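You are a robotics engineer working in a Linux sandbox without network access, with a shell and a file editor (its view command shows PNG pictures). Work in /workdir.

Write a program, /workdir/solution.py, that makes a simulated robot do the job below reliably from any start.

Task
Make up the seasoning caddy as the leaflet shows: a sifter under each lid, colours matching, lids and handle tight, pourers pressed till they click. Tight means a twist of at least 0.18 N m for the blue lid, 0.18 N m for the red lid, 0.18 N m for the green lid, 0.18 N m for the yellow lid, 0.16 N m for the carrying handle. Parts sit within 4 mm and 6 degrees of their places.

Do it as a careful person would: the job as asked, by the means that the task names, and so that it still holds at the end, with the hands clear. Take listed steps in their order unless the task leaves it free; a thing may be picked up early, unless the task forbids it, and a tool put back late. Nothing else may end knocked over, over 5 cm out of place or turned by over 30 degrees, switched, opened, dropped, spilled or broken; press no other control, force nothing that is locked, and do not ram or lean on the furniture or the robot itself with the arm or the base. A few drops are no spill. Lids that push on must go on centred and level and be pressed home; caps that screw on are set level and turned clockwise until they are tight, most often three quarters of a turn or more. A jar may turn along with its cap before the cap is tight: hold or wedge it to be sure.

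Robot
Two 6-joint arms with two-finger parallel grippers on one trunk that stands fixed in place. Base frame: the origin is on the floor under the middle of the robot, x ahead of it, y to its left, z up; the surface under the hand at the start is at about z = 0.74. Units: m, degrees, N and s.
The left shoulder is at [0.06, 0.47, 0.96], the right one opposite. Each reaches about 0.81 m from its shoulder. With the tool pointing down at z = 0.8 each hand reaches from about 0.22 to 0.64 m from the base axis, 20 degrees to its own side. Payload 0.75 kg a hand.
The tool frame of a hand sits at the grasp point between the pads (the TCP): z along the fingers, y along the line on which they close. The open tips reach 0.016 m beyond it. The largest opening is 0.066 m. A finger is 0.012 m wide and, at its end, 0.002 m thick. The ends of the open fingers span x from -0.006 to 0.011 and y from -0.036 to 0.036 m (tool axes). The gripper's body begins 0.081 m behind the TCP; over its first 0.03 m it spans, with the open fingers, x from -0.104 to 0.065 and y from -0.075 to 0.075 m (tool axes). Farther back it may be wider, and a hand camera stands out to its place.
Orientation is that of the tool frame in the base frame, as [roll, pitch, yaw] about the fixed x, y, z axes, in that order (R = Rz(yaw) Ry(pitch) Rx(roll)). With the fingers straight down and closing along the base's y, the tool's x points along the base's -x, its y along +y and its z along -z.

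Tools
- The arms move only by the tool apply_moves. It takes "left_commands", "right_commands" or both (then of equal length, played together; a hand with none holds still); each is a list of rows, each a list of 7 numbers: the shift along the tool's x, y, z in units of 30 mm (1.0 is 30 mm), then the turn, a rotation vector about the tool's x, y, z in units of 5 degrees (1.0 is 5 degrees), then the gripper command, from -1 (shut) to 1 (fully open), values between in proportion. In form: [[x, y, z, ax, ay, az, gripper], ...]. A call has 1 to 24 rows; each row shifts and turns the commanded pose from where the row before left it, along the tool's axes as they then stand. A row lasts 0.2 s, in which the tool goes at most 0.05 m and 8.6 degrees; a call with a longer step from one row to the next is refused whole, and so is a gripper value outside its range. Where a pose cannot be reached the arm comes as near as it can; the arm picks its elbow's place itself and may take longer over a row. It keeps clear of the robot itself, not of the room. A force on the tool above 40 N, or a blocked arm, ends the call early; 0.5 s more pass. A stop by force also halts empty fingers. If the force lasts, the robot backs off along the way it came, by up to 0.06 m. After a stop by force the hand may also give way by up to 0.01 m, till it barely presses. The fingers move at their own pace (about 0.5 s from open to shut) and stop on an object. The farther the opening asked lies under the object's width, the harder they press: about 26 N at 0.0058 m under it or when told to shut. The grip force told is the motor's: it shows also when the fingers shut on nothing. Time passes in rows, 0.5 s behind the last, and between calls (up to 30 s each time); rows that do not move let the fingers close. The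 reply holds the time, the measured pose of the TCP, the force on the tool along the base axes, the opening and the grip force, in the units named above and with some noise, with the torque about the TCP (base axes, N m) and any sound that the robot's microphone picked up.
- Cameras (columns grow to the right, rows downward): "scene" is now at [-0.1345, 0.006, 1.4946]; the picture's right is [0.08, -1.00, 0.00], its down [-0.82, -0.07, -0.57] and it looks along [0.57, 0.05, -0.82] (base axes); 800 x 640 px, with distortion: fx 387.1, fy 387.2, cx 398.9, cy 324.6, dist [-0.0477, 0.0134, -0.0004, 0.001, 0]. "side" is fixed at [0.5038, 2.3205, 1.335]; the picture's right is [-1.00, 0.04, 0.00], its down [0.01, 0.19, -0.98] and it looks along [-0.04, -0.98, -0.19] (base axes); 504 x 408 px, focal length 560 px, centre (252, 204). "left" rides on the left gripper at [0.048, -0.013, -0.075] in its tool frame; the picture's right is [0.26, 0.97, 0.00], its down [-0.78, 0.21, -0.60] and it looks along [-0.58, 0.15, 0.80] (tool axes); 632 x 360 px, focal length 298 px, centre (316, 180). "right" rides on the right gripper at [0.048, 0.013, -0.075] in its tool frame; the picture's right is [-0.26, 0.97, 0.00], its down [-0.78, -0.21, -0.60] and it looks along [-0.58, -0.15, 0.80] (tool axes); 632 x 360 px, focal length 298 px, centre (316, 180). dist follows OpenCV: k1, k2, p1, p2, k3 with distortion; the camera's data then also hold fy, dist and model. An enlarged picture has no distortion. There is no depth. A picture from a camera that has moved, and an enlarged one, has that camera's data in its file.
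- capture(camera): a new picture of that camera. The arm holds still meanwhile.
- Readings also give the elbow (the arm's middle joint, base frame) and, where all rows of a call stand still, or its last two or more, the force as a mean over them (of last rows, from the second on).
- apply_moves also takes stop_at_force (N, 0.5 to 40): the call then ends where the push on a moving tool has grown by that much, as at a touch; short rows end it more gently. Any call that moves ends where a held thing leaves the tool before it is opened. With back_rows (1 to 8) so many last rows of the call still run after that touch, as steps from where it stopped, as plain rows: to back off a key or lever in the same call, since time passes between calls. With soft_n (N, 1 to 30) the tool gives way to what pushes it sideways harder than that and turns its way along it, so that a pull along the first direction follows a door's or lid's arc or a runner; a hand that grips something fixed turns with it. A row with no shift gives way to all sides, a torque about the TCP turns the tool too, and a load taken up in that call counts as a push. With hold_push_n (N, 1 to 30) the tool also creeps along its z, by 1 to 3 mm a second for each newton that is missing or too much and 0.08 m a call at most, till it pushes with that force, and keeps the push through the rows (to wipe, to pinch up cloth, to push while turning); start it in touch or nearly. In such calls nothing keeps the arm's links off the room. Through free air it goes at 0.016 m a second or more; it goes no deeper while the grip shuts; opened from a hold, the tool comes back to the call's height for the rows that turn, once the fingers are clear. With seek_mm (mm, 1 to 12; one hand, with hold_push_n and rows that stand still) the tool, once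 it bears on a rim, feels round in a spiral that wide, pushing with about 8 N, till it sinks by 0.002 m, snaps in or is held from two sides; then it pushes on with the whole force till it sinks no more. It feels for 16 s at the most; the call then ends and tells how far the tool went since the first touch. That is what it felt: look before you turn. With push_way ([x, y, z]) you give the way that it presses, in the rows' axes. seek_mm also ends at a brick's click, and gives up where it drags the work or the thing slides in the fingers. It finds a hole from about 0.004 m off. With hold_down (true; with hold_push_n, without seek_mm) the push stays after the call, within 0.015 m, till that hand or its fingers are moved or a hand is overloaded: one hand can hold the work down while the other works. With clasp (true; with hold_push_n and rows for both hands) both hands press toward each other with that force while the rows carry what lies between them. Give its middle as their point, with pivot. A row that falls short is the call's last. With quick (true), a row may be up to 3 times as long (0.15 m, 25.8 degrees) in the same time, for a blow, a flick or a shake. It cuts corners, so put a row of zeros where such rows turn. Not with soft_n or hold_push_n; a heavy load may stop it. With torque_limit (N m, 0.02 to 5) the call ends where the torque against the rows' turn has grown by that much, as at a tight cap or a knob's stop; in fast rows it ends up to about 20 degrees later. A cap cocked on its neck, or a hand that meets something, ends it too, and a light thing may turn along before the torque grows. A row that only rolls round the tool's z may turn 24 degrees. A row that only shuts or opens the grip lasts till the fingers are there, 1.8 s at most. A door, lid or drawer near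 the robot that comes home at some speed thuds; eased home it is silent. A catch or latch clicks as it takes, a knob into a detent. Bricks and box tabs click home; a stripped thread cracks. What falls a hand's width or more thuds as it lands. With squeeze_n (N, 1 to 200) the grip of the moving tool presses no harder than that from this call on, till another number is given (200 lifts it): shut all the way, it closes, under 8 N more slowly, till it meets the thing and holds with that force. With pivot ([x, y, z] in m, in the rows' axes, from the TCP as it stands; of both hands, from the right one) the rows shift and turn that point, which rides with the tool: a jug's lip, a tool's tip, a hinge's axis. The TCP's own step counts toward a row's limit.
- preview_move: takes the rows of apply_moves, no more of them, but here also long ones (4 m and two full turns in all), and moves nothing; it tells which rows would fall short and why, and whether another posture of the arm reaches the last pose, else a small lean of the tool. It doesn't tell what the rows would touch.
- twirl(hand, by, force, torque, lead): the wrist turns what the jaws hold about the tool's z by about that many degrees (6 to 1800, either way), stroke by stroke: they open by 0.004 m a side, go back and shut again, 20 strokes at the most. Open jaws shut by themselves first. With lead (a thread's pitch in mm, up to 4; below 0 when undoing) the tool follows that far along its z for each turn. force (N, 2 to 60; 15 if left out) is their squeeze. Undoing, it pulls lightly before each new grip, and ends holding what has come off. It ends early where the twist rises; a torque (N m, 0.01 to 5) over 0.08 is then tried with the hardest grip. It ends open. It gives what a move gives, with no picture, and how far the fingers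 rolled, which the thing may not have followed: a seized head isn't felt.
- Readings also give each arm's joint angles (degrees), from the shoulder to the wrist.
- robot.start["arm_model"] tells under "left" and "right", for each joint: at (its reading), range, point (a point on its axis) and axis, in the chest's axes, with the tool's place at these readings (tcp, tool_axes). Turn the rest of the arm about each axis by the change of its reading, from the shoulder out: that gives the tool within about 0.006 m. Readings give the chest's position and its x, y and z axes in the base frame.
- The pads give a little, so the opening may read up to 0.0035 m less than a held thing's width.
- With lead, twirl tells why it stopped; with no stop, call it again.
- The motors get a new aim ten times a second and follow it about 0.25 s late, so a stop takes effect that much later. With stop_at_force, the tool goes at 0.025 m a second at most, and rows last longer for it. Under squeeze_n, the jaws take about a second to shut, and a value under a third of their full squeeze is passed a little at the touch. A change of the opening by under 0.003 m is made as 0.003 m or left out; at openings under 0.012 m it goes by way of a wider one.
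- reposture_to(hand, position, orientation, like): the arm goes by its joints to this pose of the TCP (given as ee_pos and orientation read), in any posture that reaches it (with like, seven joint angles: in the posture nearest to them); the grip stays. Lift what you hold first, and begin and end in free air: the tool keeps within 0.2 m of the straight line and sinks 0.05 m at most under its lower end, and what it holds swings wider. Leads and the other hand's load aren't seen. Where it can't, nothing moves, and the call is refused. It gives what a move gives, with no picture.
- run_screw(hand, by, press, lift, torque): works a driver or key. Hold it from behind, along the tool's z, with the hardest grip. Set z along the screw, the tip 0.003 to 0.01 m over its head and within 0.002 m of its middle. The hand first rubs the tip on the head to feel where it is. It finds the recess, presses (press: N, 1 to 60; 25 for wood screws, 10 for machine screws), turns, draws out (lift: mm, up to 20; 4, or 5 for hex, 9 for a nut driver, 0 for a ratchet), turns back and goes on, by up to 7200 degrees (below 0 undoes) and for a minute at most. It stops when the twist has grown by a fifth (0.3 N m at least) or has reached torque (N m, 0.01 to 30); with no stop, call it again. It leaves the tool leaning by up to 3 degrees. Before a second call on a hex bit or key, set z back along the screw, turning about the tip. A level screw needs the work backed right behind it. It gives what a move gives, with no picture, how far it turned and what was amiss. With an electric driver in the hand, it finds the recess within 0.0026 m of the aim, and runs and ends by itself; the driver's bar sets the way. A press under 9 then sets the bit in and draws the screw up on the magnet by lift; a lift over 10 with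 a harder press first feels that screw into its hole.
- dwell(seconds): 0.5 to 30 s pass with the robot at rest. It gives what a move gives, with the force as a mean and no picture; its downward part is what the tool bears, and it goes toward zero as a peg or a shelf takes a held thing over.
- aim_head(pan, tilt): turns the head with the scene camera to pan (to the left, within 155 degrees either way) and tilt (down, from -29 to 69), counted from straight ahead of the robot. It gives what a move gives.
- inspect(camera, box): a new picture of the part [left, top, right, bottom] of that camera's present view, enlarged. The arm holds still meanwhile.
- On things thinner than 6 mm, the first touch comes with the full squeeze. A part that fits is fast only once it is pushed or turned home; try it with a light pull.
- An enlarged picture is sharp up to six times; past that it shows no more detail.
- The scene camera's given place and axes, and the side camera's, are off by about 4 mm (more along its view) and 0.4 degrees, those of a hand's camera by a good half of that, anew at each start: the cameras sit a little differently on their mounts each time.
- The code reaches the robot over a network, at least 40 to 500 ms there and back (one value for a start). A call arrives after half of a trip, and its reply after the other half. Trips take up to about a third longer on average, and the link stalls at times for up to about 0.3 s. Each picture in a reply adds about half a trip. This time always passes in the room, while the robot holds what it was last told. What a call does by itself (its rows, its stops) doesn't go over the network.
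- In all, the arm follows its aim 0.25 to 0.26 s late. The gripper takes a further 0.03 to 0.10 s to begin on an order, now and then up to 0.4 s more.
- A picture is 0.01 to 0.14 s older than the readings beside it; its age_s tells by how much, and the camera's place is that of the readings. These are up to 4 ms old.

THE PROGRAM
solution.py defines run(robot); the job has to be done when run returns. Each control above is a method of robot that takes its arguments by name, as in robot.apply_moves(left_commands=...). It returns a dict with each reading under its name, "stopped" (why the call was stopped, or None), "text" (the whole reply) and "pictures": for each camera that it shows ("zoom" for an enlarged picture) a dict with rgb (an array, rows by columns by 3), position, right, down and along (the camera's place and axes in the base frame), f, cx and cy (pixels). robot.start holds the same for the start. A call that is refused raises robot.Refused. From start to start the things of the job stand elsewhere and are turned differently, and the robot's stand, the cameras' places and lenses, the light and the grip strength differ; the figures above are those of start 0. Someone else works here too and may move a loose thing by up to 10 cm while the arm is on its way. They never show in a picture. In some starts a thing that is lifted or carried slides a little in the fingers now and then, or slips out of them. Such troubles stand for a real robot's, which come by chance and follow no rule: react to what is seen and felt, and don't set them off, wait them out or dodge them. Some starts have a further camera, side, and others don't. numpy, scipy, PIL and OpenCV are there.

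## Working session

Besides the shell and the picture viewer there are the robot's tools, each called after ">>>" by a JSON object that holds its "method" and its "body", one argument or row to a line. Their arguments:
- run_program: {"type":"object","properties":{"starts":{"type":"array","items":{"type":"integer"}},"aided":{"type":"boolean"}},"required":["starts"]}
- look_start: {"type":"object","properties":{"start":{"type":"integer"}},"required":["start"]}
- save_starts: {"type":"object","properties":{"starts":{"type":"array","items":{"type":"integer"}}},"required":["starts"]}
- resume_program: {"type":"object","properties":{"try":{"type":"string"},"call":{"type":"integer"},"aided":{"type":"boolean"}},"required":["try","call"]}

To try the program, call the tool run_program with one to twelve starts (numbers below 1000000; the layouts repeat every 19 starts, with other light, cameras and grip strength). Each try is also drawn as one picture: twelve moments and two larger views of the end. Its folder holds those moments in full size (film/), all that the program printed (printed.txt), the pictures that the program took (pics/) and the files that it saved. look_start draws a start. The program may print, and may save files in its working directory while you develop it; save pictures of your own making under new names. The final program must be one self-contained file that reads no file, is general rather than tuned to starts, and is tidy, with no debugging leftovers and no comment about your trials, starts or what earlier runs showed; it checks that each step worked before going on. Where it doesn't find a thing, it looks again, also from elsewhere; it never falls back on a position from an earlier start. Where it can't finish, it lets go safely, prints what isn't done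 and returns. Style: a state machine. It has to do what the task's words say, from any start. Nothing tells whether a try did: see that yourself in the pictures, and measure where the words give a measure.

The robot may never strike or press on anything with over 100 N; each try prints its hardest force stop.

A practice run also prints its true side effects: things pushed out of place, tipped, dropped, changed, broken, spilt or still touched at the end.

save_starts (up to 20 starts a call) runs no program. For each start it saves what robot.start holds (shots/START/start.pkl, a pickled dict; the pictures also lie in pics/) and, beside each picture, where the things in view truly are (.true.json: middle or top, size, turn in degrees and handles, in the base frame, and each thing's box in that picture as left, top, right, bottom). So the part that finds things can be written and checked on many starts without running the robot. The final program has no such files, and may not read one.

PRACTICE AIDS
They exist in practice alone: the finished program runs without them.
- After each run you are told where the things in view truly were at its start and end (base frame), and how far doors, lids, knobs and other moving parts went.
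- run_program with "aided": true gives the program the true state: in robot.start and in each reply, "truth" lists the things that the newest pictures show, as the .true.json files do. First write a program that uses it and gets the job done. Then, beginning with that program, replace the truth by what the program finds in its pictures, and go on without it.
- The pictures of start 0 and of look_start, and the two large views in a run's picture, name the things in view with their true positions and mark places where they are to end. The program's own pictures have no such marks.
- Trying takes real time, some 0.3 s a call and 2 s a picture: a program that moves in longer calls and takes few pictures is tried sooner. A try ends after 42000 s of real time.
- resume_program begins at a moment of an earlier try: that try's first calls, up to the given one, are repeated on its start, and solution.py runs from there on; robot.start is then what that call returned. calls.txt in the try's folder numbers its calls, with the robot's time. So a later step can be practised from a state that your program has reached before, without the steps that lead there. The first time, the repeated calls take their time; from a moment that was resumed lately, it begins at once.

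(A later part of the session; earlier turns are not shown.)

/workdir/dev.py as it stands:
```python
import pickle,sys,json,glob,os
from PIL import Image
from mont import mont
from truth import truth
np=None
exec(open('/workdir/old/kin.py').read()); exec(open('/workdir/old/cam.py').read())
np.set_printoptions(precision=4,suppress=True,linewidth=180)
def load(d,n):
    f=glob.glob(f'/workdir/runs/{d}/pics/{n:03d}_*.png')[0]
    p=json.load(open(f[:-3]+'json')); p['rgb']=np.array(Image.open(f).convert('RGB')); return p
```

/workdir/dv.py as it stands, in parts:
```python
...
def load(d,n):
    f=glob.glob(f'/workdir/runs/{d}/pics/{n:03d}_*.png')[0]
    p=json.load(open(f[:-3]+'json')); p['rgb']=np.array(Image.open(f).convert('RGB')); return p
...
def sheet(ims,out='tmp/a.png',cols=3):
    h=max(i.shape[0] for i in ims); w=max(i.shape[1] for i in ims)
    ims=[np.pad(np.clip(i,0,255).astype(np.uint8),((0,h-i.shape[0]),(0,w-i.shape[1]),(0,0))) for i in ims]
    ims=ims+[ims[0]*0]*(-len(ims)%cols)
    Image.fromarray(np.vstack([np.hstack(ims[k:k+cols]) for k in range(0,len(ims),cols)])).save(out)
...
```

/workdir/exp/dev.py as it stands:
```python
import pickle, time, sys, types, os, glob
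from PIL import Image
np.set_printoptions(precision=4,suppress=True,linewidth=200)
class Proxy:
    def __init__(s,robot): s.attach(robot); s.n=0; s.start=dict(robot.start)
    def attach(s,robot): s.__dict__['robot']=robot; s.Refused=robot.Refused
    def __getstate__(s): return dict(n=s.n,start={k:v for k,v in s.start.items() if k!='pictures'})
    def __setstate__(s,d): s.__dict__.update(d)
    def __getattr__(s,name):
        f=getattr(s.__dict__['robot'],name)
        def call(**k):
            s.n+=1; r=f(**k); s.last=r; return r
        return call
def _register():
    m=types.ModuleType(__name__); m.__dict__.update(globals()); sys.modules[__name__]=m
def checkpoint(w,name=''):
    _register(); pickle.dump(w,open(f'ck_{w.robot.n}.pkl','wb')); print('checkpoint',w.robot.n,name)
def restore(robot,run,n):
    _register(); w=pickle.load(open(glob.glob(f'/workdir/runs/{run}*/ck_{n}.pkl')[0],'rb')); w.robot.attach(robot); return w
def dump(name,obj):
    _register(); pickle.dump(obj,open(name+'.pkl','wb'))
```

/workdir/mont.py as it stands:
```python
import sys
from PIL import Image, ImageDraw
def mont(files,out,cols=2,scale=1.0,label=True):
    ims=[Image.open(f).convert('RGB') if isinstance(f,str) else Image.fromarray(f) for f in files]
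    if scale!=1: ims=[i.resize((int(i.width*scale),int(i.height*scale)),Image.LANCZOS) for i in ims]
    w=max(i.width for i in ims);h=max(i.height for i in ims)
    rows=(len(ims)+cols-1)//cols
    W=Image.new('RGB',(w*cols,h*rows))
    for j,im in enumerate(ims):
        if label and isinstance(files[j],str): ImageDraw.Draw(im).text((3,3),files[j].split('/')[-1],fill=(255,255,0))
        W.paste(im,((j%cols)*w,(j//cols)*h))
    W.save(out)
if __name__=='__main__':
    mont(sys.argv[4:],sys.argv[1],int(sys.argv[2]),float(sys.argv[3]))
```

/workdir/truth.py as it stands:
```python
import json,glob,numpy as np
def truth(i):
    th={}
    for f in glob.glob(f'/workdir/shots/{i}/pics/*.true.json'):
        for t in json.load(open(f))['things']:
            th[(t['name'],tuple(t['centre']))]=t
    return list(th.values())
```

>>> {"method": "run_program", "body": {
  "starts": [19,20,21,22,23,24,25,26,27,28],
  "aided": true
}}

```text
start 19: the program ran to its end; ended at 8 s after 7 calls; force stops 0; side effects: none; picture: runs/026_start19/film.png
truly, at the start (base frame, m): bamboo caddy middle [0.448, -0.01, 0.761], turned -170.0 degrees; salt jar middle [0.466, 0.286, 0.779], turned 54.0 degrees; sifter middle [0.468, -0.296, 0.749], turned -125.0 degrees; chilli jar middle [0.309, 0.276, 0.775], turned -66.0 degrees; sifter middle [0.37, -0.37, 0.749], turned 69.0 degrees; pepper jar middle [0.398, 0.29, 0.779], turned -90.0 degrees; sifter middle [0.372, -0.442, 0.749], turned 88.0 degrees; cumin jar middle [0.488, 0.375, 0.779], turned -90.0 degrees; sifter middle [0.328, -0.295, 0.745], turned 90.0 degrees; soy cruet middle [0.555, 0.277, 0.796], turned 126.0 degrees; vinegar cruet middle [0.561, 0.371, 0.796], turned -94.0 degrees; toothpick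 holder middle [0.555, 0.214, 0.774], turned -81.0 degrees; blue lid middle [0.592, -0.358, 0.755], turned -87.0 degrees; red lid middle [0.573, -0.435, 0.755], turned -90.0 degrees; green lid middle [0.488, -0.435, 0.755], turned -90.0 degrees; yellow lid middle [0.515, -0.372, 0.755], turned 86.0 degrees
truly, at the end (base frame, m): bamboo caddy middle [0.448, -0.01, 0.761], turned -170.0 degrees; salt jar middle [0.466, 0.286, 0.779], turned 54.0 degrees; sifter middle [0.468, -0.296, 0.749], turned -125.0 degrees; chilli jar middle [0.309, 0.276, 0.775], turned -66.0 degrees; sifter middle [0.37, -0.37, 0.749], turned 69.0 degrees; pepper jar middle [0.398, 0.29, 0.779], turned -90.0 degrees; sifter middle [0.372, -0.442, 0.749], turned 88.0 degrees; cumin jar middle [0.488, 0.375, 0.779], turned -90.0 degrees; sifter middle [0.328, -0.295, 0.745], turned 90.0 degrees; soy cruet middle [0.555, 0.277, 0.796], turned 126.0 degrees; vinegar cruet middle [0.561, 0.371, 0.796], turned -94.0 degrees; toothpick holder middle [0.555, 0.214, 0.774], turned -81.0 degrees; blue lid middle [0.592, -0.358, 0.755], turned -87.0 degrees; red lid middle [0.573, -0.435, 0.755], turned -90.0 degrees; green lid middle [0.488, -0.435, 0.755], turned -90.0 degrees; yellow lid middle [0.515, -0.372, 0.755], turned 86.0 degrees

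start 20: the program ran to its end; ended at 7 s after 7 calls; force stops 0; side effects: none; picture: runs/026_start20/film.png
truly, at the start (base frame, m): bamboo caddy middle [0.452, 0.16, 0.761], turned -177.0 degrees; salt jar middle [0.488, 0.305, 0.779], turned -90.0 degrees; sifter middle [0.398, -0.151, 0.749], turned -90.0 degrees; chilli jar middle [0.384, 0.466, 0.779], turned -155.0 degrees; sifter middle [0.398, -0.217, 0.749], turned -90.0 degrees; pepper jar middle [0.376, 0.38, 0.779], turned -91.0 degrees; sifter middle [0.388, -0.328, 0.749], turned 85.0 degrees; cumin jar middle [0.488, 0.475, 0.779], turned -90.0 degrees; sifter middle [0.325, -0.182, 0.745], turned -35.0 degrees; soy cruet middle [0.549, 0.37, 0.796], turned -13.0 degrees; vinegar cruet middle [0.578, 0.475, 0.796], turned -90.0 degrees; toothpick holder middle [0.561, 0.287, 0.774], turned 18.0 degrees; blue lid middle [0.488, -0.165, 0.755], turned -90.0 degrees; red lid middle [0.589, -0.337, 0.755], turned 3.0 degrees; green lid middle [0.495, -0.276, 0.755], turned 76.0 degrees; yellow lid middle [0.564, -0.25, 0.755], turned 93.0 degrees
truly, at the end (base frame, m): bamboo caddy middle [0.452, 0.16, 0.761], turned -177.0 degrees; salt jar middle [0.488, 0.305, 0.779], turned -90.0 degrees; sifter middle [0.398, -0.151, 0.749], turned -90.0 degrees; chilli jar middle [0.384, 0.466, 0.779], turned -155.0 degrees; sifter middle [0.398, -0.217, 0.749], turned -90.0 degrees; pepper jar middle [0.376, 0.38, 0.779], turned -91.0 degrees; sifter middle [0.388, -0.328, 0.749], turned 85.0 degrees; cumin jar middle [0.488, 0.475, 0.779], turned -90.0 degrees; sifter middle [0.325, -0.182, 0.745], turned -35.0 degrees; soy cruet middle [0.549, 0.37, 0.796], turned -13.0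 degrees; vinegar cruet middle [0.578, 0.475, 0.796], turned -90.0 degrees; toothpick holder middle [0.561, 0.287, 0.774], turned 18.0 degrees; blue lid middle [0.488, -0.165, 0.755], turned -90.0 degrees; red lid middle [0.589, -0.337, 0.755], turned 3.0 degrees; green lid middle [0.495, -0.276, 0.755], turned 76.0 degrees; yellow lid middle [0.564, -0.25, 0.755], turned 93.0 degrees

start 21: the program ran to its end; ended at 7 s after 7 calls; force stops 0; side effects: none; picture: runs/026_start21/film.png
truly, at the start (base frame, m): bamboo caddy middle [0.433, 0.011, 0.761], turned -126.0 degrees; salt jar middle [0.493, 0.253, 0.779], turned 91.0 degrees; sifter middle [0.399, -0.226, 0.749], turned -88.0 degrees; chilli jar middle [0.388, 0.426, 0.779], turned 3.0 degrees; sifter middle [0.423, -0.285, 0.749], turned 62.0 degrees; pepper jar middle [0.379, 0.357, 0.779], turned -59.0 degrees; sifter middle [0.416, -0.348, 0.749], turned -107.0 degrees; cumin jar middle [0.493, 0.371, 0.779], turned -79.0 degrees; sifter middle [0.405, -0.424, 0.749], turned -88.0 degrees; soy cruet middle [0.576, 0.325, 0.796], turned -91.0 degrees; vinegar cruet middle [0.577, 0.41, 0.796], turned -91.0 degrees; toothpick holder middle [0.597, 0.269, 0.774], turned 163.0 degrees; blue lid middle [0.49, -0.237, 0.755], turned -88.0 degrees; red lid middle [0.6, -0.304, 0.755], turned 50.0 degrees; green lid middle [0.495, -0.407, 0.755], turned -88.0 degrees; yellow lid middle [0.522, -0.339, 0.755], turned 15.0 degrees
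truly, at the end (base frame, m): bamboo caddy middle [0.433, 0.011, 0.761], turned -126.0 degrees; salt jar middle [0.493, 0.253, 0.779], turned 91.0 degrees; sifter middle [0.399, -0.226, 0.749], turned -88.0 degrees; chilli jar middle [0.388, 0.426, 0.779], turned 3.0 degrees; sifter middle [0.423, -0.285, 0.749], turned 62.0 degrees; pepper jar middle [0.379, 0.357, 0.779], turned -59.0 degrees; sifter middle [0.416, -0.348, 0.749], turned -107.0 degrees; cumin jar middle [0.493, 0.371, 0.779], turned -79.0 degrees; sifter middle [0.405, -0.424, 0.749], turned -88.0 degrees; soy cruet middle [0.576, 0.325, 0.796], turned -91.0 degrees; vinegar cruet middle [0.577, 0.41, 0.796], turned -91.0 degrees; toothpick holder middle [0.597, 0.269, 0.774], turned 163.0 degrees; blue lid middle [0.49, -0.237, 0.755], turned -88.0 degrees; red lid middle [0.6, -0.304, 0.755], turned 50.0 degrees; green lid middle [0.495, -0.407, 0.755], turned -88.0 degrees; yellow lid middle [0.522, -0.339, 0.755], turned 15.0 degrees

start 22: the program ran to its end; ended at 7 s after 7 calls; force stops 0; side effects: none; picture: runs/026_start22/film.png
truly, at the start (base frame, m): bamboo caddy middle [0.44, 0.164, 0.761], turned 173.0 degrees; salt jar middle [0.325, 0.402, 0.775], turned 58.0 degrees; sifter middle [0.436, -0.046, 0.749], turned 28.0 degrees; chilli jar middle [0.411, 0.59, 0.779], turned 147.0 degrees; sifter middle [0.398, -0.117, 0.749], turned -90.0 degrees; pepper jar middle [0.393, 0.479, 0.779], turned -57.0 degrees; sifter middle [0.325, -0.148, 0.745], turned -94.0 degrees; cumin jar middle [0.488, 0.575, 0.779], turned -90.0 degrees; sifter middle [0.418, -0.204, 0.749], turned 171.0 degrees; soy cruet middle [0.666, 0.596, 0.792], turned 162.0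 degrees; vinegar cruet middle [0.578, 0.575, 0.796], turned -90.0 degrees; toothpick holder middle [0.602, 0.38, 0.774], turned -118.0 degrees; blue lid middle [0.518, -0.069, 0.755], turned -36.0 degrees; red lid middle [0.598, -0.181, 0.755], turned -126.0 degrees; green lid middle [0.488, -0.235, 0.755], turned -90.0 degrees; yellow lid middle [0.488, -0.15, 0.755], turned -90.0 degrees
truly, at the end (base frame, m): bamboo caddy middle [0.44, 0.164, 0.761], turned 173.0 degrees; salt jar middle [0.325, 0.402, 0.775], turned 58.0 degrees; sifter middle [0.436, -0.046, 0.749], turned 28.0 degrees; chilli jar middle [0.411, 0.59, 0.779], turned 147.0 degrees; sifter middle [0.398, -0.117, 0.749], turned -90.0 degrees; pepper jar middle [0.393, 0.479, 0.779], turned -57.0 degrees; sifter middle [0.325, -0.148, 0.745], turned -94.0 degrees; cumin jar middle [0.488, 0.575, 0.779], turned -90.0 degrees; sifter middle [0.418, -0.204, 0.749], turned 171.0 degrees; soy cruet middle [0.666, 0.596, 0.792], turned 162.0 degrees; vinegar cruet middle [0.578, 0.575, 0.796], turned -90.0 degrees; toothpick holder middle [0.602, 0.38, 0.774], turned -118.0 degrees; blue lid middle [0.518, -0.069, 0.755], turned -36.0 degrees; red lid middle [0.598, -0.181, 0.755], turned -126.0 degrees; green lid middle [0.488, -0.235, 0.755], turned -90.0 degrees; yellow lid middle [0.488, -0.15, 0.755], turned -90.0 degrees

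start 23: the program ran to its end; ended at 7 s after 7 calls; force stops 0; side effects: none; picture: runs/026_start23/film.png
truly, at the start (base frame, m): bamboo caddy middle [0.447, 0.159, 0.761], turned -161.0 degrees; salt jar middle [0.47, 0.352, 0.779], turned -64.0 degrees; sifter middle [0.398, -0.101, 0.749], turned -90.0 degrees; chilli jar middle [0.398, 0.525, 0.779], turned -90.0 degrees; sifter middle [0.398, -0.167, 0.749], turned -90.0 degrees; pepper jar middle [0.413, 0.453, 0.779], turned -60.0 degrees; sifter middle [0.327, -0.303, 0.745], turned -53.0 degrees; cumin jar middle [0.324, 0.474, 0.775], turned -115.0 degrees; sifter middle [0.398, -0.299, 0.749], turned -90.0 degrees; soy cruet middle [0.562, 0.449, 0.796], turned 101.0 degrees; vinegar cruet middle [0.666, 0.524, 0.792], turned 48.0 degrees; toothpick holder middle [0.553, 0.372, 0.774], turned -30.0 degrees; blue lid middle [0.488, -0.115, 0.755], turned -90.0 degrees; red lid middle [0.595, -0.196, 0.755], turned 49.0 degrees; green lid middle [0.488, -0.285, 0.755], turned -90.0 degrees; yellow lid middle [0.468, -0.212, 0.755], turned 28.0 degrees
truly, at the end (base frame, m): bamboo caddy middle [0.447, 0.159, 0.761], turned -161.0 degrees; salt jar middle [0.47, 0.352, 0.779], turned -64.0 degrees; sifter middle [0.398, -0.101, 0.749], turned -90.0 degrees; chilli jar middle [0.398, 0.525, 0.779], turned -90.0 degrees; sifter middle [0.398, -0.167, 0.749], turned -90.0 degrees; pepper jar middle [0.413, 0.453, 0.779], turned -60.0 degrees; sifter middle [0.327, -0.303, 0.745], turned -53.0 degrees; cumin jar middle [0.324, 0.474, 0.775], turned -115.0 degrees; sifter middle [0.398, -0.299, 0.749], turned -90.0 degrees; soy cruet middle [0.562, 0.449, 0.796],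 turned 101.0 degrees; vinegar cruet middle [0.666, 0.524, 0.792], turned 48.0 degrees; toothpick holder middle [0.553, 0.372, 0.774], turned -30.0 degrees; blue lid middle [0.488, -0.115, 0.755], turned -90.0 degrees; red lid middle [0.595, -0.196, 0.755], turned 49.0 degrees; green lid middle [0.488, -0.285, 0.755], turned -90.0 degrees; yellow lid middle [0.468, -0.212, 0.755], turned 28.0 degrees

start 24: the program ran to its end; ended at 11 s after 7 calls; force stops 0; side effects: none; picture: runs/026_start24/film.png
truly, at the start (base frame, m): bamboo caddy middle [0.468, 0.01, 0.761], turned -83.0 degrees; salt jar middle [0.405, 0.255, 0.779], turned 111.0 degrees; sifter middle [0.335, -0.212, 0.749], turned -88.0 degrees; chilli jar middle [0.39, 0.347, 0.779], turned -64.0 degrees; sifter middle [0.499, -0.295, 0.749], turned 127.0 degrees; pepper jar middle [0.271, 0.346, 0.775], turned -176.0 degrees; sifter middle [0.314, -0.34, 0.749], turned -178.0 degrees; cumin jar middle [0.333, 0.441, 0.779], turned -159.0 degrees; sifter middle [0.356, -0.411, 0.749], turned 169.0 degrees; soy cruet middle [0.521, 0.404, 0.796], turned 108.0 degrees; vinegar cruet middle [0.616, 0.459, 0.792], turned 40.0 degrees; toothpick holder middle [0.539, 0.284, 0.774], turned -110.0 degrees; blue lid middle [0.399, -0.237, 0.755], turned -29.0 degrees; red lid middle [0.517, -0.39, 0.755], turned -88.0 degrees; green lid middle [0.423, -0.398, 0.755], turned 129.0 degrees; yellow lid middle [0.429, -0.308, 0.755], turned -88.0 degrees
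truly, at the end (base frame, m): bamboo caddy middle [0.468, 0.01, 0.761], turned -83.0 degrees; salt jar middle [0.405, 0.255, 0.779], turned 111.0 degrees; sifter middle [0.335, -0.212, 0.749], turned -88.0 degrees; chilli jar middle [0.39, 0.347, 0.779], turned -64.0 degrees; sifter middle [0.499, -0.295, 0.749], turned 127.0 degrees; pepper jar middle [0.271, 0.346, 0.775], turned -176.0 degrees; sifter middle [0.314, -0.34, 0.749], turned -178.0 degrees; cumin jar middle [0.333, 0.441, 0.779], turned -159.0 degrees; sifter middle [0.356, -0.411, 0.749], turned 169.0 degrees; soy cruet middle [0.521, 0.404, 0.796], turned 108.0 degrees; vinegar cruet middle [0.616, 0.459, 0.792], turned 40.0 degrees; toothpick holder middle [0.539, 0.284, 0.774], turned -110.0 degrees; blue lid middle [0.399, -0.237, 0.755], turned -29.0 degrees; red lid middle [0.517, -0.39, 0.755], turned -88.0 degrees; green lid middle [0.423, -0.398, 0.755], turned 129.0 degrees; yellow lid middle [0.429, -0.308, 0.755], turned -88.0 degrees

start 25: the program ran to its end; ended at 8 s after 7 calls; force stops 0; side effects: none; picture: runs/026_start25/film.png
truly, at the start (base frame, m): bamboo caddy middle [0.492, 0.094, 0.761], turned 162.0 degrees; salt jar middle [0.513, 0.316, 0.779], turned 66.0 degrees; sifter middle [0.379, -0.238, 0.745], turned -170.0 degrees; chilli jar middle [0.425, 0.489, 0.779], turned -117.0 degrees; sifter middle [0.473, -0.258, 0.749], turned 56.0 degrees; pepper jar middle [0.448, 0.39, 0.779], turned -90.0 degrees; sifter middle [0.443, -0.323, 0.749], turned -108.0 degrees; cumin jar middle [0.533, 0.449, 0.779], turned -15.0 degrees; sifter middle [0.615, -0.271, 0.749], turned -148.0 degrees; soy cruet middle [0.606, 0.367, 0.796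], turned 56.0 degrees; vinegar cruet middle [0.602, 0.465, 0.796], turned 67.0 degrees; toothpick holder middle [0.608, 0.299, 0.774], turned 58.0 degrees; blue lid middle [0.538, -0.165, 0.755], turned -90.0 degrees; red lid middle [0.45, -0.188, 0.755], turned 22.0 degrees; green lid middle [0.538, -0.335, 0.755], turned -90.0 degrees; yellow lid middle [0.538, -0.25, 0.755], turned -90.0 degrees
truly, at the end (base frame, m): bamboo caddy middle [0.492, 0.094, 0.761], turned 162.0 degrees; salt jar middle [0.513, 0.316, 0.779], turned 66.0 degrees; sifter middle [0.379, -0.238, 0.745], turned -170.0 degrees; chilli jar middle [0.425, 0.489, 0.779], turned -117.0 degrees; sifter middle [0.473, -0.258, 0.749], turned 56.0 degrees; pepper jar middle [0.448, 0.39, 0.779], turned -90.0 degrees; sifter middle [0.443, -0.323, 0.749], turned -108.0 degrees; cumin jar middle [0.533, 0.449, 0.779], turned -15.0 degrees; sifter middle [0.615, -0.271, 0.749], turned -148.0 degrees; soy cruet middle [0.606, 0.367, 0.796], turned 56.0 degrees; vinegar cruet middle [0.602, 0.465, 0.796], turned 67.0 degrees; toothpick holder middle [0.608, 0.299, 0.774], turned 58.0 degrees; blue lid middle [0.538, -0.165, 0.755], turned -90.0 degrees; red lid middle [0.45, -0.188, 0.755], turned 22.0 degrees; green lid middle [0.538, -0.335, 0.755], turned -90.0 degrees; yellow lid middle [0.538, -0.25, 0.755], turned -90.0 degrees

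start 26: the program ran to its end; ended at 8 s after 7 calls; force stops 0; side effects: none; picture: runs/026_start26/film.png
truly, at the start (base frame, m): bamboo caddy middle [0.496, 0.026, 0.761], turned 75.0 degrees; salt jar middle [0.535, 0.276, 0.779], turned -168.0 degrees; sifter middle [0.343, -0.161, 0.745], turned -121.0 degrees; chilli jar middle [0.448, 0.425, 0.779], turned -90.0 degrees; sifter middle [0.422, -0.295, 0.749], turned 136.0 degrees; pepper jar middle [0.457, 0.335, 0.779], turned 171.0 degrees; sifter middle [0.645, -0.308, 0.749], turned -98.0 degrees; cumin jar middle [0.538, 0.425, 0.779], turned -90.0 degrees; sifter middle [0.481, -0.249, 0.749], turned -89.0 degrees; soy cruet middle [0.628, 0.34, 0.796], turned -90.0 degrees; vinegar cruet middle [0.608, 0.418, 0.796], turned -142.0 degrees; toothpick holder middle [0.604, 0.274, 0.774], turned -71.0 degrees; blue lid middle [0.538, -0.215, 0.755], turned -90.0 degrees; red lid middle [0.623, -0.385, 0.755], turned -90.0 degrees; green lid middle [0.525, -0.401, 0.755], turned 106.0 degrees; yellow lid middle [0.56, -0.284, 0.755], turned 12.0 degrees
truly, at the end (base frame, m): bamboo caddy middle [0.496, 0.026, 0.761], turned 75.0 degrees; salt jar middle [0.535, 0.276, 0.779], turned -168.0 degrees; sifter middle [0.343, -0.161, 0.745], turned -121.0 degrees; chilli jar middle [0.448, 0.425, 0.779], turned -90.0 degrees; sifter middle [0.422, -0.295, 0.749], turned 136.0 degrees; pepper jar middle [0.457, 0.335, 0.779], turned 171.0 degrees; sifter middle [0.645, -0.308, 0.749], turned -98.0 degrees; cumin jar middle [0.538, 0.425, 0.779], turned -90.0 degrees; sifter middle [0.481, -0.249, 0.749], turned -89.0 degrees; soy cruet middle [0.628, 0.34, 0.796],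 turned -90.0 degrees; vinegar cruet middle [0.608, 0.418, 0.796], turned -142.0 degrees; toothpick holder middle [0.604, 0.274, 0.774], turned -71.0 degrees; blue lid middle [0.538, -0.215, 0.755], turned -90.0 degrees; red lid middle [0.623, -0.385, 0.755], turned -90.0 degrees; green lid middle [0.525, -0.401, 0.755], turned 106.0 degrees; yellow lid middle [0.56, -0.284, 0.755], turned 12.0 degrees

start 27: the program ran to its end; ended at 12 s after 7 calls; force stops 0; side effects: none; picture: runs/026_start27/film.png
truly, at the start (base frame, m): bamboo caddy middle [0.424, -0.03, 0.761], turned -107.0 degrees; salt jar middle [0.4, 0.19, 0.779], turned -7.0 degrees; sifter middle [0.348, -0.251, 0.749], turned -90.0 degrees; chilli jar middle [0.273, 0.366, 0.775], turned -6.0 degrees; sifter middle [0.498, -0.357, 0.749], turned -2.0 degrees; pepper jar middle [0.364, 0.299, 0.779], turned -36.0 degrees; sifter middle [0.337, -0.317, 0.749], turned 134.0 degrees; cumin jar middle [0.436, 0.393, 0.779], turned 39.0 degrees; sifter middle [0.348, -0.449, 0.749], turned -90.0 degrees; soy cruet middle [0.522, 0.25, 0.796], turned 52.0 degrees; vinegar cruet middle [0.528, 0.375, 0.796], turned -90.0 degrees; toothpick holder middle [0.598, 0.374, 0.77], turned -165.0 degrees; blue lid middle [0.469, -0.271, 0.755], turned 62.0 degrees; red lid middle [0.523, -0.435, 0.755], turned -90.0 degrees; green lid middle [0.455, -0.445, 0.755], turned -79.0 degrees; yellow lid middle [0.407, -0.355, 0.755], turned -150.0 degrees
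truly, at the end (base frame, m): bamboo caddy middle [0.424, -0.03, 0.761], turned -107.0 degrees; salt jar middle [0.4, 0.19, 0.779], turned -7.0 degrees; sifter middle [0.348, -0.251, 0.749], turned -90.0 degrees; chilli jar middle [0.273, 0.366, 0.775], turned -6.0 degrees; sifter middle [0.498, -0.357, 0.749], turned -2.0 degrees; pepper jar middle [0.364, 0.299, 0.779], turned -36.0 degrees; sifter middle [0.337, -0.317, 0.749], turned 134.0 degrees; cumin jar middle [0.436, 0.393, 0.779], turned 39.0 degrees; sifter middle [0.348, -0.449, 0.749], turned -90.0 degrees; soy cruet middle [0.522, 0.25, 0.796], turned 52.0 degrees; vinegar cruet middle [0.528, 0.375, 0.796], turned -90.0 degrees; toothpick holder middle [0.598, 0.374, 0.77], turned -165.0 degrees; blue lid middle [0.469, -0.271, 0.755], turned 62.0 degrees; red lid middle [0.523, -0.435, 0.755], turned -90.0 degrees; green lid middle [0.455, -0.445, 0.755], turned -79.0 degrees; yellow lid middle [0.407, -0.355, 0.755], turned -150.0 degrees

start 28: the program ran to its end; ended at 7 s after 7 calls; force stops 0; side effects: none; picture: runs/026_start28/film.png
truly, at the start (base frame, m): bamboo caddy middle [0.508, -0.018, 0.761], turned 170.0 degrees; salt jar middle [0.499, 0.193, 0.779], turned 25.0 degrees; sifter middle [0.42, -0.454, 0.749], turned -119.0 degrees; chilli jar middle [0.522, 0.391, 0.779], turned -170.0 degrees; sifter middle [0.444, -0.258, 0.749], turned -105.0 degrees; pepper jar middle [0.369, 0.409, 0.775], turned 174.0 degrees; sifter middle [0.42, -0.376, 0.749], turned 101.0 degrees; cumin jar middle [0.516, 0.309, 0.779], turned 140.0 degrees; sifter middle [0.599, -0.36, 0.749], turned -86.0 degrees; soy cruet middle [0.641, 0.298, 0.796], turned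 -33.0 degrees; vinegar cruet middle [0.628, 0.375, 0.796], turned -90.0 degrees; toothpick holder middle [0.642, 0.223, 0.774], turned -162.0 degrees; blue lid middle [0.538, -0.265, 0.755], turned -90.0 degrees; red lid middle [0.623, -0.435, 0.755], turned -90.0 degrees; green lid middle [0.538, -0.435, 0.755], turned -90.0 degrees; yellow lid middle [0.538, -0.35, 0.755], turned -90.0 degrees
truly, at the end (base frame, m): bamboo caddy middle [0.508, -0.018, 0.761], turned 170.0 degrees; salt jar middle [0.499, 0.193, 0.779], turned 25.0 degrees; sifter middle [0.42, -0.454, 0.749], turned -119.0 degrees; chilli jar middle [0.522, 0.391, 0.779], turned -170.0 degrees; sifter middle [0.444, -0.258, 0.749], turned -105.0 degrees; pepper jar middle [0.369, 0.409, 0.775], turned 174.0 degrees; sifter middle [0.42, -0.376, 0.749], turned 101.0 degrees; cumin jar middle [0.516, 0.309, 0.779], turned 140.0 degrees; sifter middle [0.599, -0.36, 0.749], turned -86.0 degrees; soy cruet middle [0.641, 0.298, 0.796], turned -33.0 degrees; vinegar cruet middle [0.628, 0.375, 0.796], turned -90.0 degrees; toothpick holder middle [0.642, 0.223, 0.774], turned -162.0 degrees; blue lid middle [0.538, -0.265, 0.755], turned -90.0 degrees; red lid middle [0.623, -0.435, 0.755], turned -90.0 degrees; green lid middle [0.538, -0.435, 0.755], turned -90.0 degrees; yellow lid middle [0.538, -0.35, 0.755], turned -90.0 degrees
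```

>>> {"method": "run_program", "body": {
  "starts": [29,30,31,32,33,34,35,36,37],
  "aided": true
}}

```text
start 29: the program ran to its end; ended at 8 s after 7 calls; force stops 0; side effects: none; picture: runs/027_start29/film.png
truly, at the start (base frame, m): bamboo caddy middle [0.447, 0.119, 0.761], turned -13.0 degrees; salt jar middle [0.486, 0.381, 0.779], turned 3.0 degrees; sifter middle [0.495, -0.193, 0.749], turned -44.0 degrees; chilli jar middle [0.404, 0.533, 0.779], turned -4.0 degrees; sifter middle [0.383, -0.105, 0.749], turned 92.0 degrees; pepper jar middle [0.324, 0.528, 0.775], turned -143.0 degrees; sifter middle [0.571, -0.186, 0.749], turned -118.0 degrees; cumin jar middle [0.488, 0.525, 0.779], turned -90.0 degrees; sifter middle [0.422, -0.303, 0.749], turned -174.0 degrees; soy cruet middle [0.578, 0.44, 0.796], turned -90.0 degrees; vinegar cruet middle [0.578, 0.525, 0.796], turned -90.0 degrees; toothpick holder middle [0.571, 0.377, 0.774], turned -2.0 degrees; blue lid middle [0.488, -0.115, 0.755], turned -90.0 degrees; red lid middle [0.6, -0.293, 0.755], turned 164.0 degrees; green lid middle [0.488, -0.285, 0.755], turned -90.0 degrees; yellow lid middle [0.413, -0.233, 0.755], turned -26.0 degrees
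truly, at the end (base frame, m): bamboo caddy middle [0.447, 0.119, 0.761], turned -13.0 degrees; salt jar middle [0.486, 0.381, 0.779], turned 3.0 degrees; sifter middle [0.495, -0.193, 0.749], turned -44.0 degrees; chilli jar middle [0.404, 0.533, 0.779], turned -4.0 degrees; sifter middle [0.383, -0.105, 0.749], turned 92.0 degrees; pepper jar middle [0.324, 0.528, 0.775], turned -143.0 degrees; sifter middle [0.571, -0.186, 0.749], turned -118.0 degrees; cumin jar middle [0.488, 0.525, 0.779], turned -90.0 degrees; sifter middle [0.422, -0.303, 0.749], turned -174.0 degrees; soy cruet middle [0.578, 0.44, 0.796], turned -90.0 degrees; vinegar cruet middle [0.578, 0.525, 0.796], turned -90.0 degrees; toothpick holder middle [0.571, 0.377, 0.774], turned -2.0 degrees; blue lid middle [0.488, -0.115, 0.755], turned -90.0 degrees; red lid middle [0.6, -0.293, 0.755], turned 164.0 degrees; green lid middle [0.488, -0.285, 0.755], turned -90.0 degrees; yellow lid middle [0.413, -0.233, 0.755], turned -26.0 degrees

start 30: the program ran to its end; ended at 9 s after 7 calls; force stops 0; side effects: none; picture: runs/027_start30/film.png
truly, at the start (base frame, m): bamboo caddy middle [0.43, 0.138, 0.761], turned 77.0 degrees; salt jar middle [0.48, 0.371, 0.779], turned -88.0 degrees; sifter middle [0.401, -0.122, 0.749], turned -88.0 degrees; chilli jar middle [0.385, 0.539, 0.779], turned -88.0 degrees; sifter middle [0.376, -0.187, 0.749], turned 136.0 degrees; pepper jar middle [0.368, 0.435, 0.779], turned 58.0 degrees; sifter middle [0.405, -0.254, 0.749], turned -88.0 degrees; cumin jar middle [0.475, 0.541, 0.779], turned -88.0 degrees; sifter middle [0.406, -0.32, 0.749], turned -88.0 degrees; soy cruet middle [0.543, 0.465, 0.796], turned 123.0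 degrees; vinegar cruet middle [0.565, 0.544, 0.796], turned -88.0 degrees; toothpick holder middle [0.588, 0.393, 0.774], turned 122.0 degrees; blue lid middle [0.47, -0.183, 0.755], turned -131.0 degrees; red lid middle [0.592, -0.295, 0.755], turned 83.0 degrees; green lid middle [0.466, -0.268, 0.755], turned 10.0 degrees; yellow lid middle [0.55, -0.209, 0.755], turned 61.0 degrees
truly, at the end (base frame, m): bamboo caddy middle [0.43, 0.138, 0.761], turned 77.0 degrees; salt jar middle [0.48, 0.371, 0.779], turned -88.0 degrees; sifter middle [0.401, -0.122, 0.749], turned -88.0 degrees; chilli jar middle [0.385, 0.539, 0.779], turned -88.0 degrees; sifter middle [0.376, -0.187, 0.749], turned 136.0 degrees; pepper jar middle [0.368, 0.435, 0.779], turned 58.0 degrees; sifter middle [0.405, -0.254, 0.749], turned -88.0 degrees; cumin jar middle [0.475, 0.541, 0.779], turned -88.0 degrees; sifter middle [0.406, -0.32, 0.749], turned -88.0 degrees; soy cruet middle [0.543, 0.465, 0.796], turned 123.0 degrees; vinegar cruet middle [0.565, 0.544, 0.796], turned -88.0 degrees; toothpick holder middle [0.588, 0.393, 0.774], turned 122.0 degrees; blue lid middle [0.47, -0.183, 0.755], turned -131.0 degrees; red lid middle [0.592, -0.295, 0.755], turned 83.0 degrees; green lid middle [0.466, -0.268, 0.755], turned 10.0 degrees; yellow lid middle [0.55, -0.209, 0.755], turned 61.0 degrees

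start 31: the program ran to its end; ended at 8 s after 7 calls; force stops 0; side effects: none; picture: runs/027_start31/film.png
truly, at the start (base frame, m): bamboo caddy middle [0.503, 0.072, 0.761], turned -36.0 degrees; salt jar middle [0.528, 0.29, 0.779], turned -92.0 degrees; sifter middle [0.444, -0.221, 0.749], turned 41.0 degrees; chilli jar middle [0.431, 0.476, 0.779], turned 83.0 degrees; sifter middle [0.635, -0.272, 0.749], turned 149.0 degrees; pepper jar middle [0.44, 0.404, 0.779], turned 0.0 degrees; sifter middle [0.448, -0.283, 0.749], turned -90.0 degrees; cumin jar middle [0.512, 0.464, 0.779], turned -55.0 degrees; sifter middle [0.378, -0.178, 0.745], turned -49.0 degrees; soy cruet middle [0.616, 0.339, 0.796], turned -144.0 degrees; vinegar cruet middle [0.607, 0.451, 0.796], turned -24.0 degrees; toothpick holder middle [0.595, 0.274, 0.774], turned -166.0 degrees; blue lid middle [0.544, -0.222, 0.755], turned 149.0 degrees; red lid middle [0.626, -0.35, 0.755], turned -61.0 degrees; green lid middle [0.425, -0.351, 0.755], turned 70.0 degrees; yellow lid middle [0.513, -0.307, 0.755], turned 129.0 degrees
truly, at the end (base frame, m): bamboo caddy middle [0.503, 0.072, 0.761], turned -36.0 degrees; salt jar middle [0.528, 0.29, 0.779], turned -92.0 degrees; sifter middle [0.444, -0.221, 0.749], turned 41.0 degrees; chilli jar middle [0.431, 0.476, 0.779], turned 83.0 degrees; sifter middle [0.635, -0.272, 0.749], turned 149.0 degrees; pepper jar middle [0.44, 0.404, 0.779], turned 0.0 degrees; sifter middle [0.448, -0.283, 0.749], turned -90.0 degrees; cumin jar middle [0.512, 0.464, 0.779], turned -55.0 degrees; sifter middle [0.378, -0.178, 0.745], turned -49.0 degrees; soy cruet middle [0.616, 0.339, 0.796], turned -144.0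 degrees; vinegar cruet middle [0.607, 0.451, 0.796], turned -24.0 degrees; toothpick holder middle [0.595, 0.274, 0.774], turned -166.0 degrees; blue lid middle [0.544, -0.222, 0.755], turned 149.0 degrees; red lid middle [0.626, -0.35, 0.755], turned -61.0 degrees; green lid middle [0.425, -0.351, 0.755], turned 70.0 degrees; yellow lid middle [0.513, -0.307, 0.755], turned 129.0 degrees

start 32: the program ran to its end; ended at 8 s after 7 calls; force stops 0; side effects: none; picture: runs/027_start32/film.png
truly, at the start (base frame, m): bamboo caddy middle [0.448, -0.03, 0.761], turned 41.0 degrees; salt jar middle [0.488, 0.205, 0.779], turned -90.0 degrees; sifter middle [0.377, -0.275, 0.749], turned -86.0 degrees; chilli jar middle [0.442, 0.393, 0.779], turned -164.0 degrees; sifter middle [0.414, -0.369, 0.749], turned -72.0 degrees; pepper jar middle [0.413, 0.29, 0.779], turned 165.0 degrees; sifter middle [0.555, -0.37, 0.749], turned -98.0 degrees; cumin jar middle [0.324, 0.278, 0.775], turned -134.0 degrees; sifter middle [0.419, -0.447, 0.749], turned 88.0 degrees; soy cruet middle [0.578, 0.29, 0.796], turned -90.0 degrees; vinegar cruet middle [0.578, 0.375, 0.796], turned -90.0 degrees; toothpick holder middle [0.506, 0.337, 0.774], turned 1.0 degrees; blue lid middle [0.488, -0.265, 0.755], turned -84.0 degrees; red lid middle [0.574, -0.455, 0.755], turned 42.0 degrees; green lid middle [0.48, -0.452, 0.755], turned -86.0 degrees; yellow lid middle [0.49, -0.343, 0.755], turned 91.0 degrees
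truly, at the end (base frame, m): bamboo caddy middle [0.448, -0.03, 0.761], turned 41.0 degrees; salt jar middle [0.488, 0.205, 0.779], turned -90.0 degrees; sifter middle [0.377, -0.275, 0.749], turned -86.0 degrees; chilli jar middle [0.442, 0.393, 0.779], turned -164.0 degrees; sifter middle [0.414, -0.369, 0.749], turned -72.0 degrees; pepper jar middle [0.413, 0.29, 0.779], turned 165.0 degrees; sifter middle [0.555, -0.37, 0.749], turned -98.0 degrees; cumin jar middle [0.324, 0.278, 0.775], turned -134.0 degrees; sifter middle [0.419, -0.447, 0.749], turned 88.0 degrees; soy cruet middle [0.578, 0.29, 0.796], turned -90.0 degrees; vinegar cruet middle [0.578, 0.375, 0.796], turned -90.0 degrees; toothpick holder middle [0.506, 0.337, 0.774], turned 1.0 degrees; blue lid middle [0.488, -0.265, 0.755], turned -84.0 degrees; red lid middle [0.574, -0.455, 0.755], turned 42.0 degrees; green lid middle [0.48, -0.452, 0.755], turned -86.0 degrees; yellow lid middle [0.49, -0.343, 0.755], turned 91.0 degrees

start 33: the program ran to its end; ended at 8 s after 7 calls; force stops 0; side effects: none; picture: runs/027_start33/film.png
truly, at the start (base frame, m): bamboo caddy middle [0.486, 0.067, 0.761], turned -90.0 degrees; salt jar middle [0.516, 0.36, 0.779], turned 77.0 degrees; sifter middle [0.578, -0.184, 0.749], turned 111.0 degrees; chilli jar middle [0.427, 0.488, 0.779], turned 31.0 degrees; sifter middle [0.448, -0.217, 0.749], turned -90.0 degrees; pepper jar middle [0.448, 0.39, 0.779], turned -90.0 degrees; sifter middle [0.442, -0.336, 0.749], turned -165.0 degrees; cumin jar middle [0.542, 0.436, 0.779], turned -2.0 degrees; sifter middle [0.378, -0.331, 0.745], turned -15.0 degrees; soy cruet middle [0.628, 0.39, 0.796], turned -90.0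 degrees; vinegar cruet middle [0.613, 0.475, 0.796], turned -163.0 degrees; toothpick holder middle [0.602, 0.324, 0.774], turned 114.0 degrees; blue lid middle [0.508, -0.152, 0.755], turned 12.0 degrees; red lid middle [0.621, -0.29, 0.755], turned -176.0 degrees; green lid middle [0.538, -0.335, 0.755], turned -90.0 degrees; yellow lid middle [0.538, -0.25, 0.755], turned -90.0 degrees
truly, at the end (base frame, m): bamboo caddy middle [0.486, 0.067, 0.761], turned -90.0 degrees; salt jar middle [0.516, 0.36, 0.779], turned 77.0 degrees; sifter middle [0.578, -0.184, 0.749], turned 111.0 degrees; chilli jar middle [0.427, 0.488, 0.779], turned 31.0 degrees; sifter middle [0.448, -0.217, 0.749], turned -90.0 degrees; pepper jar middle [0.448, 0.39, 0.779], turned -90.0 degrees; sifter middle [0.442, -0.336, 0.749], turned -165.0 degrees; cumin jar middle [0.542, 0.436, 0.779], turned -2.0 degrees; sifter middle [0.378, -0.331, 0.745], turned -15.0 degrees; soy cruet middle [0.628, 0.39, 0.796], turned -90.0 degrees; vinegar cruet middle [0.613, 0.475, 0.796], turned -163.0 degrees; toothpick holder middle [0.602, 0.324, 0.774], turned 114.0 degrees; blue lid middle [0.508, -0.152, 0.755], turned 12.0 degrees; red lid middle [0.621, -0.29, 0.755], turned -176.0 degrees; green lid middle [0.538, -0.335, 0.755], turned -90.0 degrees; yellow lid middle [0.538, -0.25, 0.755], turned -90.0 degrees

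start 34: the program ran to its end; ended at 8 s after 7 calls; force stops 0; side effects: none; picture: runs/027_start34/film.png
truly, at the start (base frame, m): bamboo caddy middle [0.494, 0.171, 0.761], turned 8.0 degrees; salt jar middle [0.371, 0.482, 0.775], turned 73.0 degrees; sifter middle [0.409, -0.189, 0.749], turned 126.0 degrees; chilli jar middle [0.448, 0.575, 0.779], turned -90.0 degrees; sifter middle [0.432, -0.12, 0.749], turned -97.0 degrees; pepper jar middle [0.45, 0.473, 0.779], turned 9.0 degrees; sifter middle [0.598, -0.071, 0.749], turned 67.0 degrees; cumin jar middle [0.538, 0.575, 0.779], turned -90.0 degrees; sifter middle [0.416, -0.251, 0.749], turned -97.0 degrees; soy cruet middle [0.605, 0.487, 0.796], turned 2.0 degrees; vinegar cruet middle [0.628, 0.575, 0.796], turned -90.0 degrees; toothpick holder middle [0.628, 0.405, 0.774], turned -90.0 degrees; blue lid middle [0.505, -0.06, 0.755], turned -7.0 degrees; red lid middle [0.618, -0.274, 0.755], turned 136.0 degrees; green lid middle [0.533, -0.251, 0.755], turned -31.0 degrees; yellow lid middle [0.502, -0.13, 0.755], turned 142.0 degrees
truly, at the end (base frame, m): bamboo caddy middle [0.494, 0.171, 0.761], turned 8.0 degrees; salt jar middle [0.371, 0.482, 0.775], turned 73.0 degrees; sifter middle [0.409, -0.189, 0.749], turned 126.0 degrees; chilli jar middle [0.448, 0.575, 0.779], turned -90.0 degrees; sifter middle [0.432, -0.12, 0.749], turned -97.0 degrees; pepper jar middle [0.45, 0.473, 0.779], turned 9.0 degrees; sifter middle [0.598, -0.071, 0.749], turned 67.0 degrees; cumin jar middle [0.538, 0.575, 0.779], turned -90.0 degrees; sifter middle [0.416, -0.251, 0.749], turned -97.0 degrees; soy cruet middle [0.605, 0.487, 0.796], turned 2.0 degrees;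 vinegar cruet middle [0.628, 0.575, 0.796], turned -90.0 degrees; toothpick holder middle [0.628, 0.405, 0.774], turned -90.0 degrees; blue lid middle [0.505, -0.06, 0.755], turned -7.0 degrees; red lid middle [0.618, -0.274, 0.755], turned 136.0 degrees; green lid middle [0.533, -0.251, 0.755], turned -31.0 degrees; yellow lid middle [0.502, -0.13, 0.755], turned 142.0 degrees

start 35: the program ran to its end; ended at 10 s after 7 calls; force stops 0; side effects: none; picture: runs/027_start35/film.png
truly, at the start (base frame, m): bamboo caddy middle [0.531, 0.006, 0.761], turned -88.0 degrees; salt jar middle [0.538, 0.255, 0.779], turned -90.0 degrees; sifter middle [0.439, -0.208, 0.749], turned -93.0 degrees; chilli jar middle [0.451, 0.409, 0.779], turned 48.0 degrees; sifter middle [0.634, -0.331, 0.749], turned -98.0 degrees; pepper jar middle [0.448, 0.34, 0.779], turned -90.0 degrees; sifter middle [0.415, -0.399, 0.749], turned 140.0 degrees; cumin jar middle [0.373, 0.231, 0.775], turned 88.0 degrees; sifter middle [0.437, -0.276, 0.749], turned 118.0 degrees; soy cruet middle [0.628, 0.34, 0.796], turned -90.0 degrees; vinegar cruet middle [0.628, 0.425, 0.796], turned -90.0 degrees; toothpick holder middle [0.605, 0.245, 0.774], turned -78.0 degrees; blue lid middle [0.529, -0.227, 0.755], turned -93.0 degrees; red lid middle [0.604, -0.402, 0.755], turned -93.0 degrees; green lid middle [0.519, -0.397, 0.755], turned -93.0 degrees; yellow lid middle [0.524, -0.312, 0.755], turned -93.0 degrees
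truly, at the end (base frame, m): bamboo caddy middle [0.531, 0.006, 0.761], turned -88.0 degrees; salt jar middle [0.538, 0.255, 0.779], turned -90.0 degrees; sifter middle [0.439, -0.208, 0.749], turned -93.0 degrees; chilli jar middle [0.451, 0.409, 0.779], turned 48.0 degrees; sifter middle [0.634, -0.331, 0.749], turned -98.0 degrees; pepper jar middle [0.448, 0.34, 0.779], turned -90.0 degrees; sifter middle [0.415, -0.399, 0.749], turned 140.0 degrees; cumin jar middle [0.373, 0.231, 0.775], turned 88.0 degrees; sifter middle [0.437, -0.276, 0.749], turned 118.0 degrees; soy cruet middle [0.628, 0.34, 0.796], turned -90.0 degrees; vinegar cruet middle [0.628, 0.425, 0.796], turned -90.0 degrees; toothpick holder middle [0.605, 0.245, 0.774], turned -78.0 degrees; blue lid middle [0.529, -0.227, 0.755], turned -93.0 degrees; red lid middle [0.604, -0.402, 0.755], turned -93.0 degrees; green lid middle [0.519, -0.397, 0.755], turned -93.0 degrees; yellow lid middle [0.524, -0.312, 0.755], turned -93.0 degrees

start 36: the program ran to its end; ended at 8 s after 7 calls; force stops 0; side effects: none; picture: runs/027_start36/film.png
truly, at the start (base frame, m): bamboo caddy middle [0.457, -0.03, 0.761], turned -89.0 degrees; salt jar middle [0.483, 0.201, 0.779], turned -85.0 degrees; sifter middle [0.398, -0.251, 0.749], turned -90.0 degrees; chilli jar middle [0.394, 0.374, 0.779], turned 176.0 degrees; sifter middle [0.417, -0.311, 0.749], turned -75.0 degrees; pepper jar middle [0.385, 0.277, 0.779], turned -85.0 degrees; sifter middle [0.398, -0.383, 0.749], turned -90.0 degrees; cumin jar middle [0.467, 0.37, 0.779], turned -85.0 degrees; sifter middle [0.398, -0.449, 0.749], turned -90.0 degrees; soy cruet middle [0.543, 0.295, 0.796], turned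 -99.0 degrees; vinegar cruet middle [0.556, 0.379, 0.796], turned -85.0 degrees; toothpick holder middle [0.572, 0.209, 0.774], turned -85.0 degrees; blue lid middle [0.499, -0.251, 0.755], turned 121.0 degrees; red lid middle [0.601, -0.412, 0.755], turned -141.0 degrees; green lid middle [0.523, -0.447, 0.755], turned 2.0 degrees; yellow lid middle [0.488, -0.35, 0.755], turned -90.0 degrees
truly, at the end (base frame, m): bamboo caddy middle [0.457, -0.03, 0.761], turned -89.0 degrees; salt jar middle [0.483, 0.201, 0.779], turned -85.0 degrees; sifter middle [0.398, -0.251, 0.749], turned -90.0 degrees; chilli jar middle [0.394, 0.374, 0.779], turned 176.0 degrees; sifter middle [0.417, -0.311, 0.749], turned -75.0 degrees; pepper jar middle [0.385, 0.277, 0.779], turned -85.0 degrees; sifter middle [0.398, -0.383, 0.749], turned -90.0 degrees; cumin jar middle [0.467, 0.37, 0.779], turned -85.0 degrees; sifter middle [0.398, -0.449, 0.749], turned -90.0 degrees; soy cruet middle [0.543, 0.295, 0.796], turned -99.0 degrees; vinegar cruet middle [0.556, 0.379, 0.796], turned -85.0 degrees; toothpick holder middle [0.572, 0.209, 0.774], turned -85.0 degrees; blue lid middle [0.499, -0.251, 0.755], turned 121.0 degrees; red lid middle [0.601, -0.412, 0.755], turned -141.0 degrees; green lid middle [0.523, -0.447, 0.755], turned 2.0 degrees; yellow lid middle [0.488, -0.35, 0.755], turned -90.0 degrees

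start 37: the program ran to its end; ended at 7 s after 7 calls; force stops 0; side effects: none; picture: runs/027_start37/film.png
truly, at the start (base frame, m): bamboo caddy middle [0.446, 0.024, 0.761], turned -49.0 degrees; salt jar middle [0.464, 0.247, 0.779], turned 23.0 degrees; sifter middle [0.329, -0.294, 0.745], turned 51.0 degrees; chilli jar middle [0.398, 0.425, 0.779], turned -90.0 degrees; sifter middle [0.398, -0.267, 0.749], turned -90.0 degrees; pepper jar middle [0.389, 0.306, 0.779], turned 92.0 degrees; sifter middle [0.398, -0.333, 0.749], turned -90.0 degrees; cumin jar middle [0.487, 0.434, 0.779], turned 13.0 degrees; sifter middle [0.398, -0.399, 0.749], turned -90.0 degrees; soy cruet middle [0.552, 0.348, 0.796], turned -33.0 degrees; vinegar cruet middle [0.578, 0.425, 0.796], turned -90.0 degrees; toothpick holder middle [0.586, 0.228, 0.774], turned -141.0 degrees; blue lid middle [0.488, -0.215, 0.755], turned -90.0 degrees; red lid middle [0.589, -0.375, 0.755], turned -28.0 degrees; green lid middle [0.495, -0.402, 0.755], turned -37.0 degrees; yellow lid middle [0.458, -0.308, 0.755], turned 106.0 degrees
truly, at the end (base frame, m): bamboo caddy middle [0.446, 0.024, 0.761], turned -49.0 degrees; salt jar middle [0.464, 0.247, 0.779], turned 23.0 degrees; sifter middle [0.329, -0.294, 0.745], turned 51.0 degrees; chilli jar middle [0.398, 0.425, 0.779], turned -90.0 degrees; sifter middle [0.398, -0.267, 0.749], turned -90.0 degrees; pepper jar middle [0.389, 0.306, 0.779], turned 92.0 degrees; sifter middle [0.398, -0.333, 0.749], turned -90.0 degrees; cumin jar middle [0.487, 0.434, 0.779], turned 13.0 degrees; sifter middle [0.398, -0.399, 0.749], turned -90.0 degrees; soy cruet middle [0.552, 0.348, 0.796], turned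 -33.0 degrees; vinegar cruet middle [0.578, 0.425, 0.796], turned -90.0 degrees; toothpick holder middle [0.586, 0.228, 0.774], turned -141.0 degrees; blue lid middle [0.488, -0.215, 0.755], turned -90.0 degrees; red lid middle [0.589, -0.375, 0.755], turned -28.0 degrees; green lid middle [0.495, -0.402, 0.755], turned -37.0 degrees; yellow lid middle [0.458, -0.308, 0.755], turned 106.0 degrees
```

```bash
cd /workdir && cat >> dv.py <<'E'
def survey(i): return pickle.load(open(glob.glob(f'/workdir/runs/02[67]_start{19+i}/log.pkl')[0],'rb'))
E
cat > t2.py <<'E'
from dv import *
side=sys.argv[1]
ims=[]
for i in range(19):
    L=survey(i); im=cv2.resize(L[side]['rgb'],None,fx=.5,fy=.5,interpolation=cv2.INTER_AREA); cv2.putText(im,str(i),(4,20),0,.7,(255,255,0),2); ims.append(im)
sheet(ims,f'tmp/{side}.png',cols=5)
E
python3 t2.py left; python3 t2.py right
```

```text
(no output)
```

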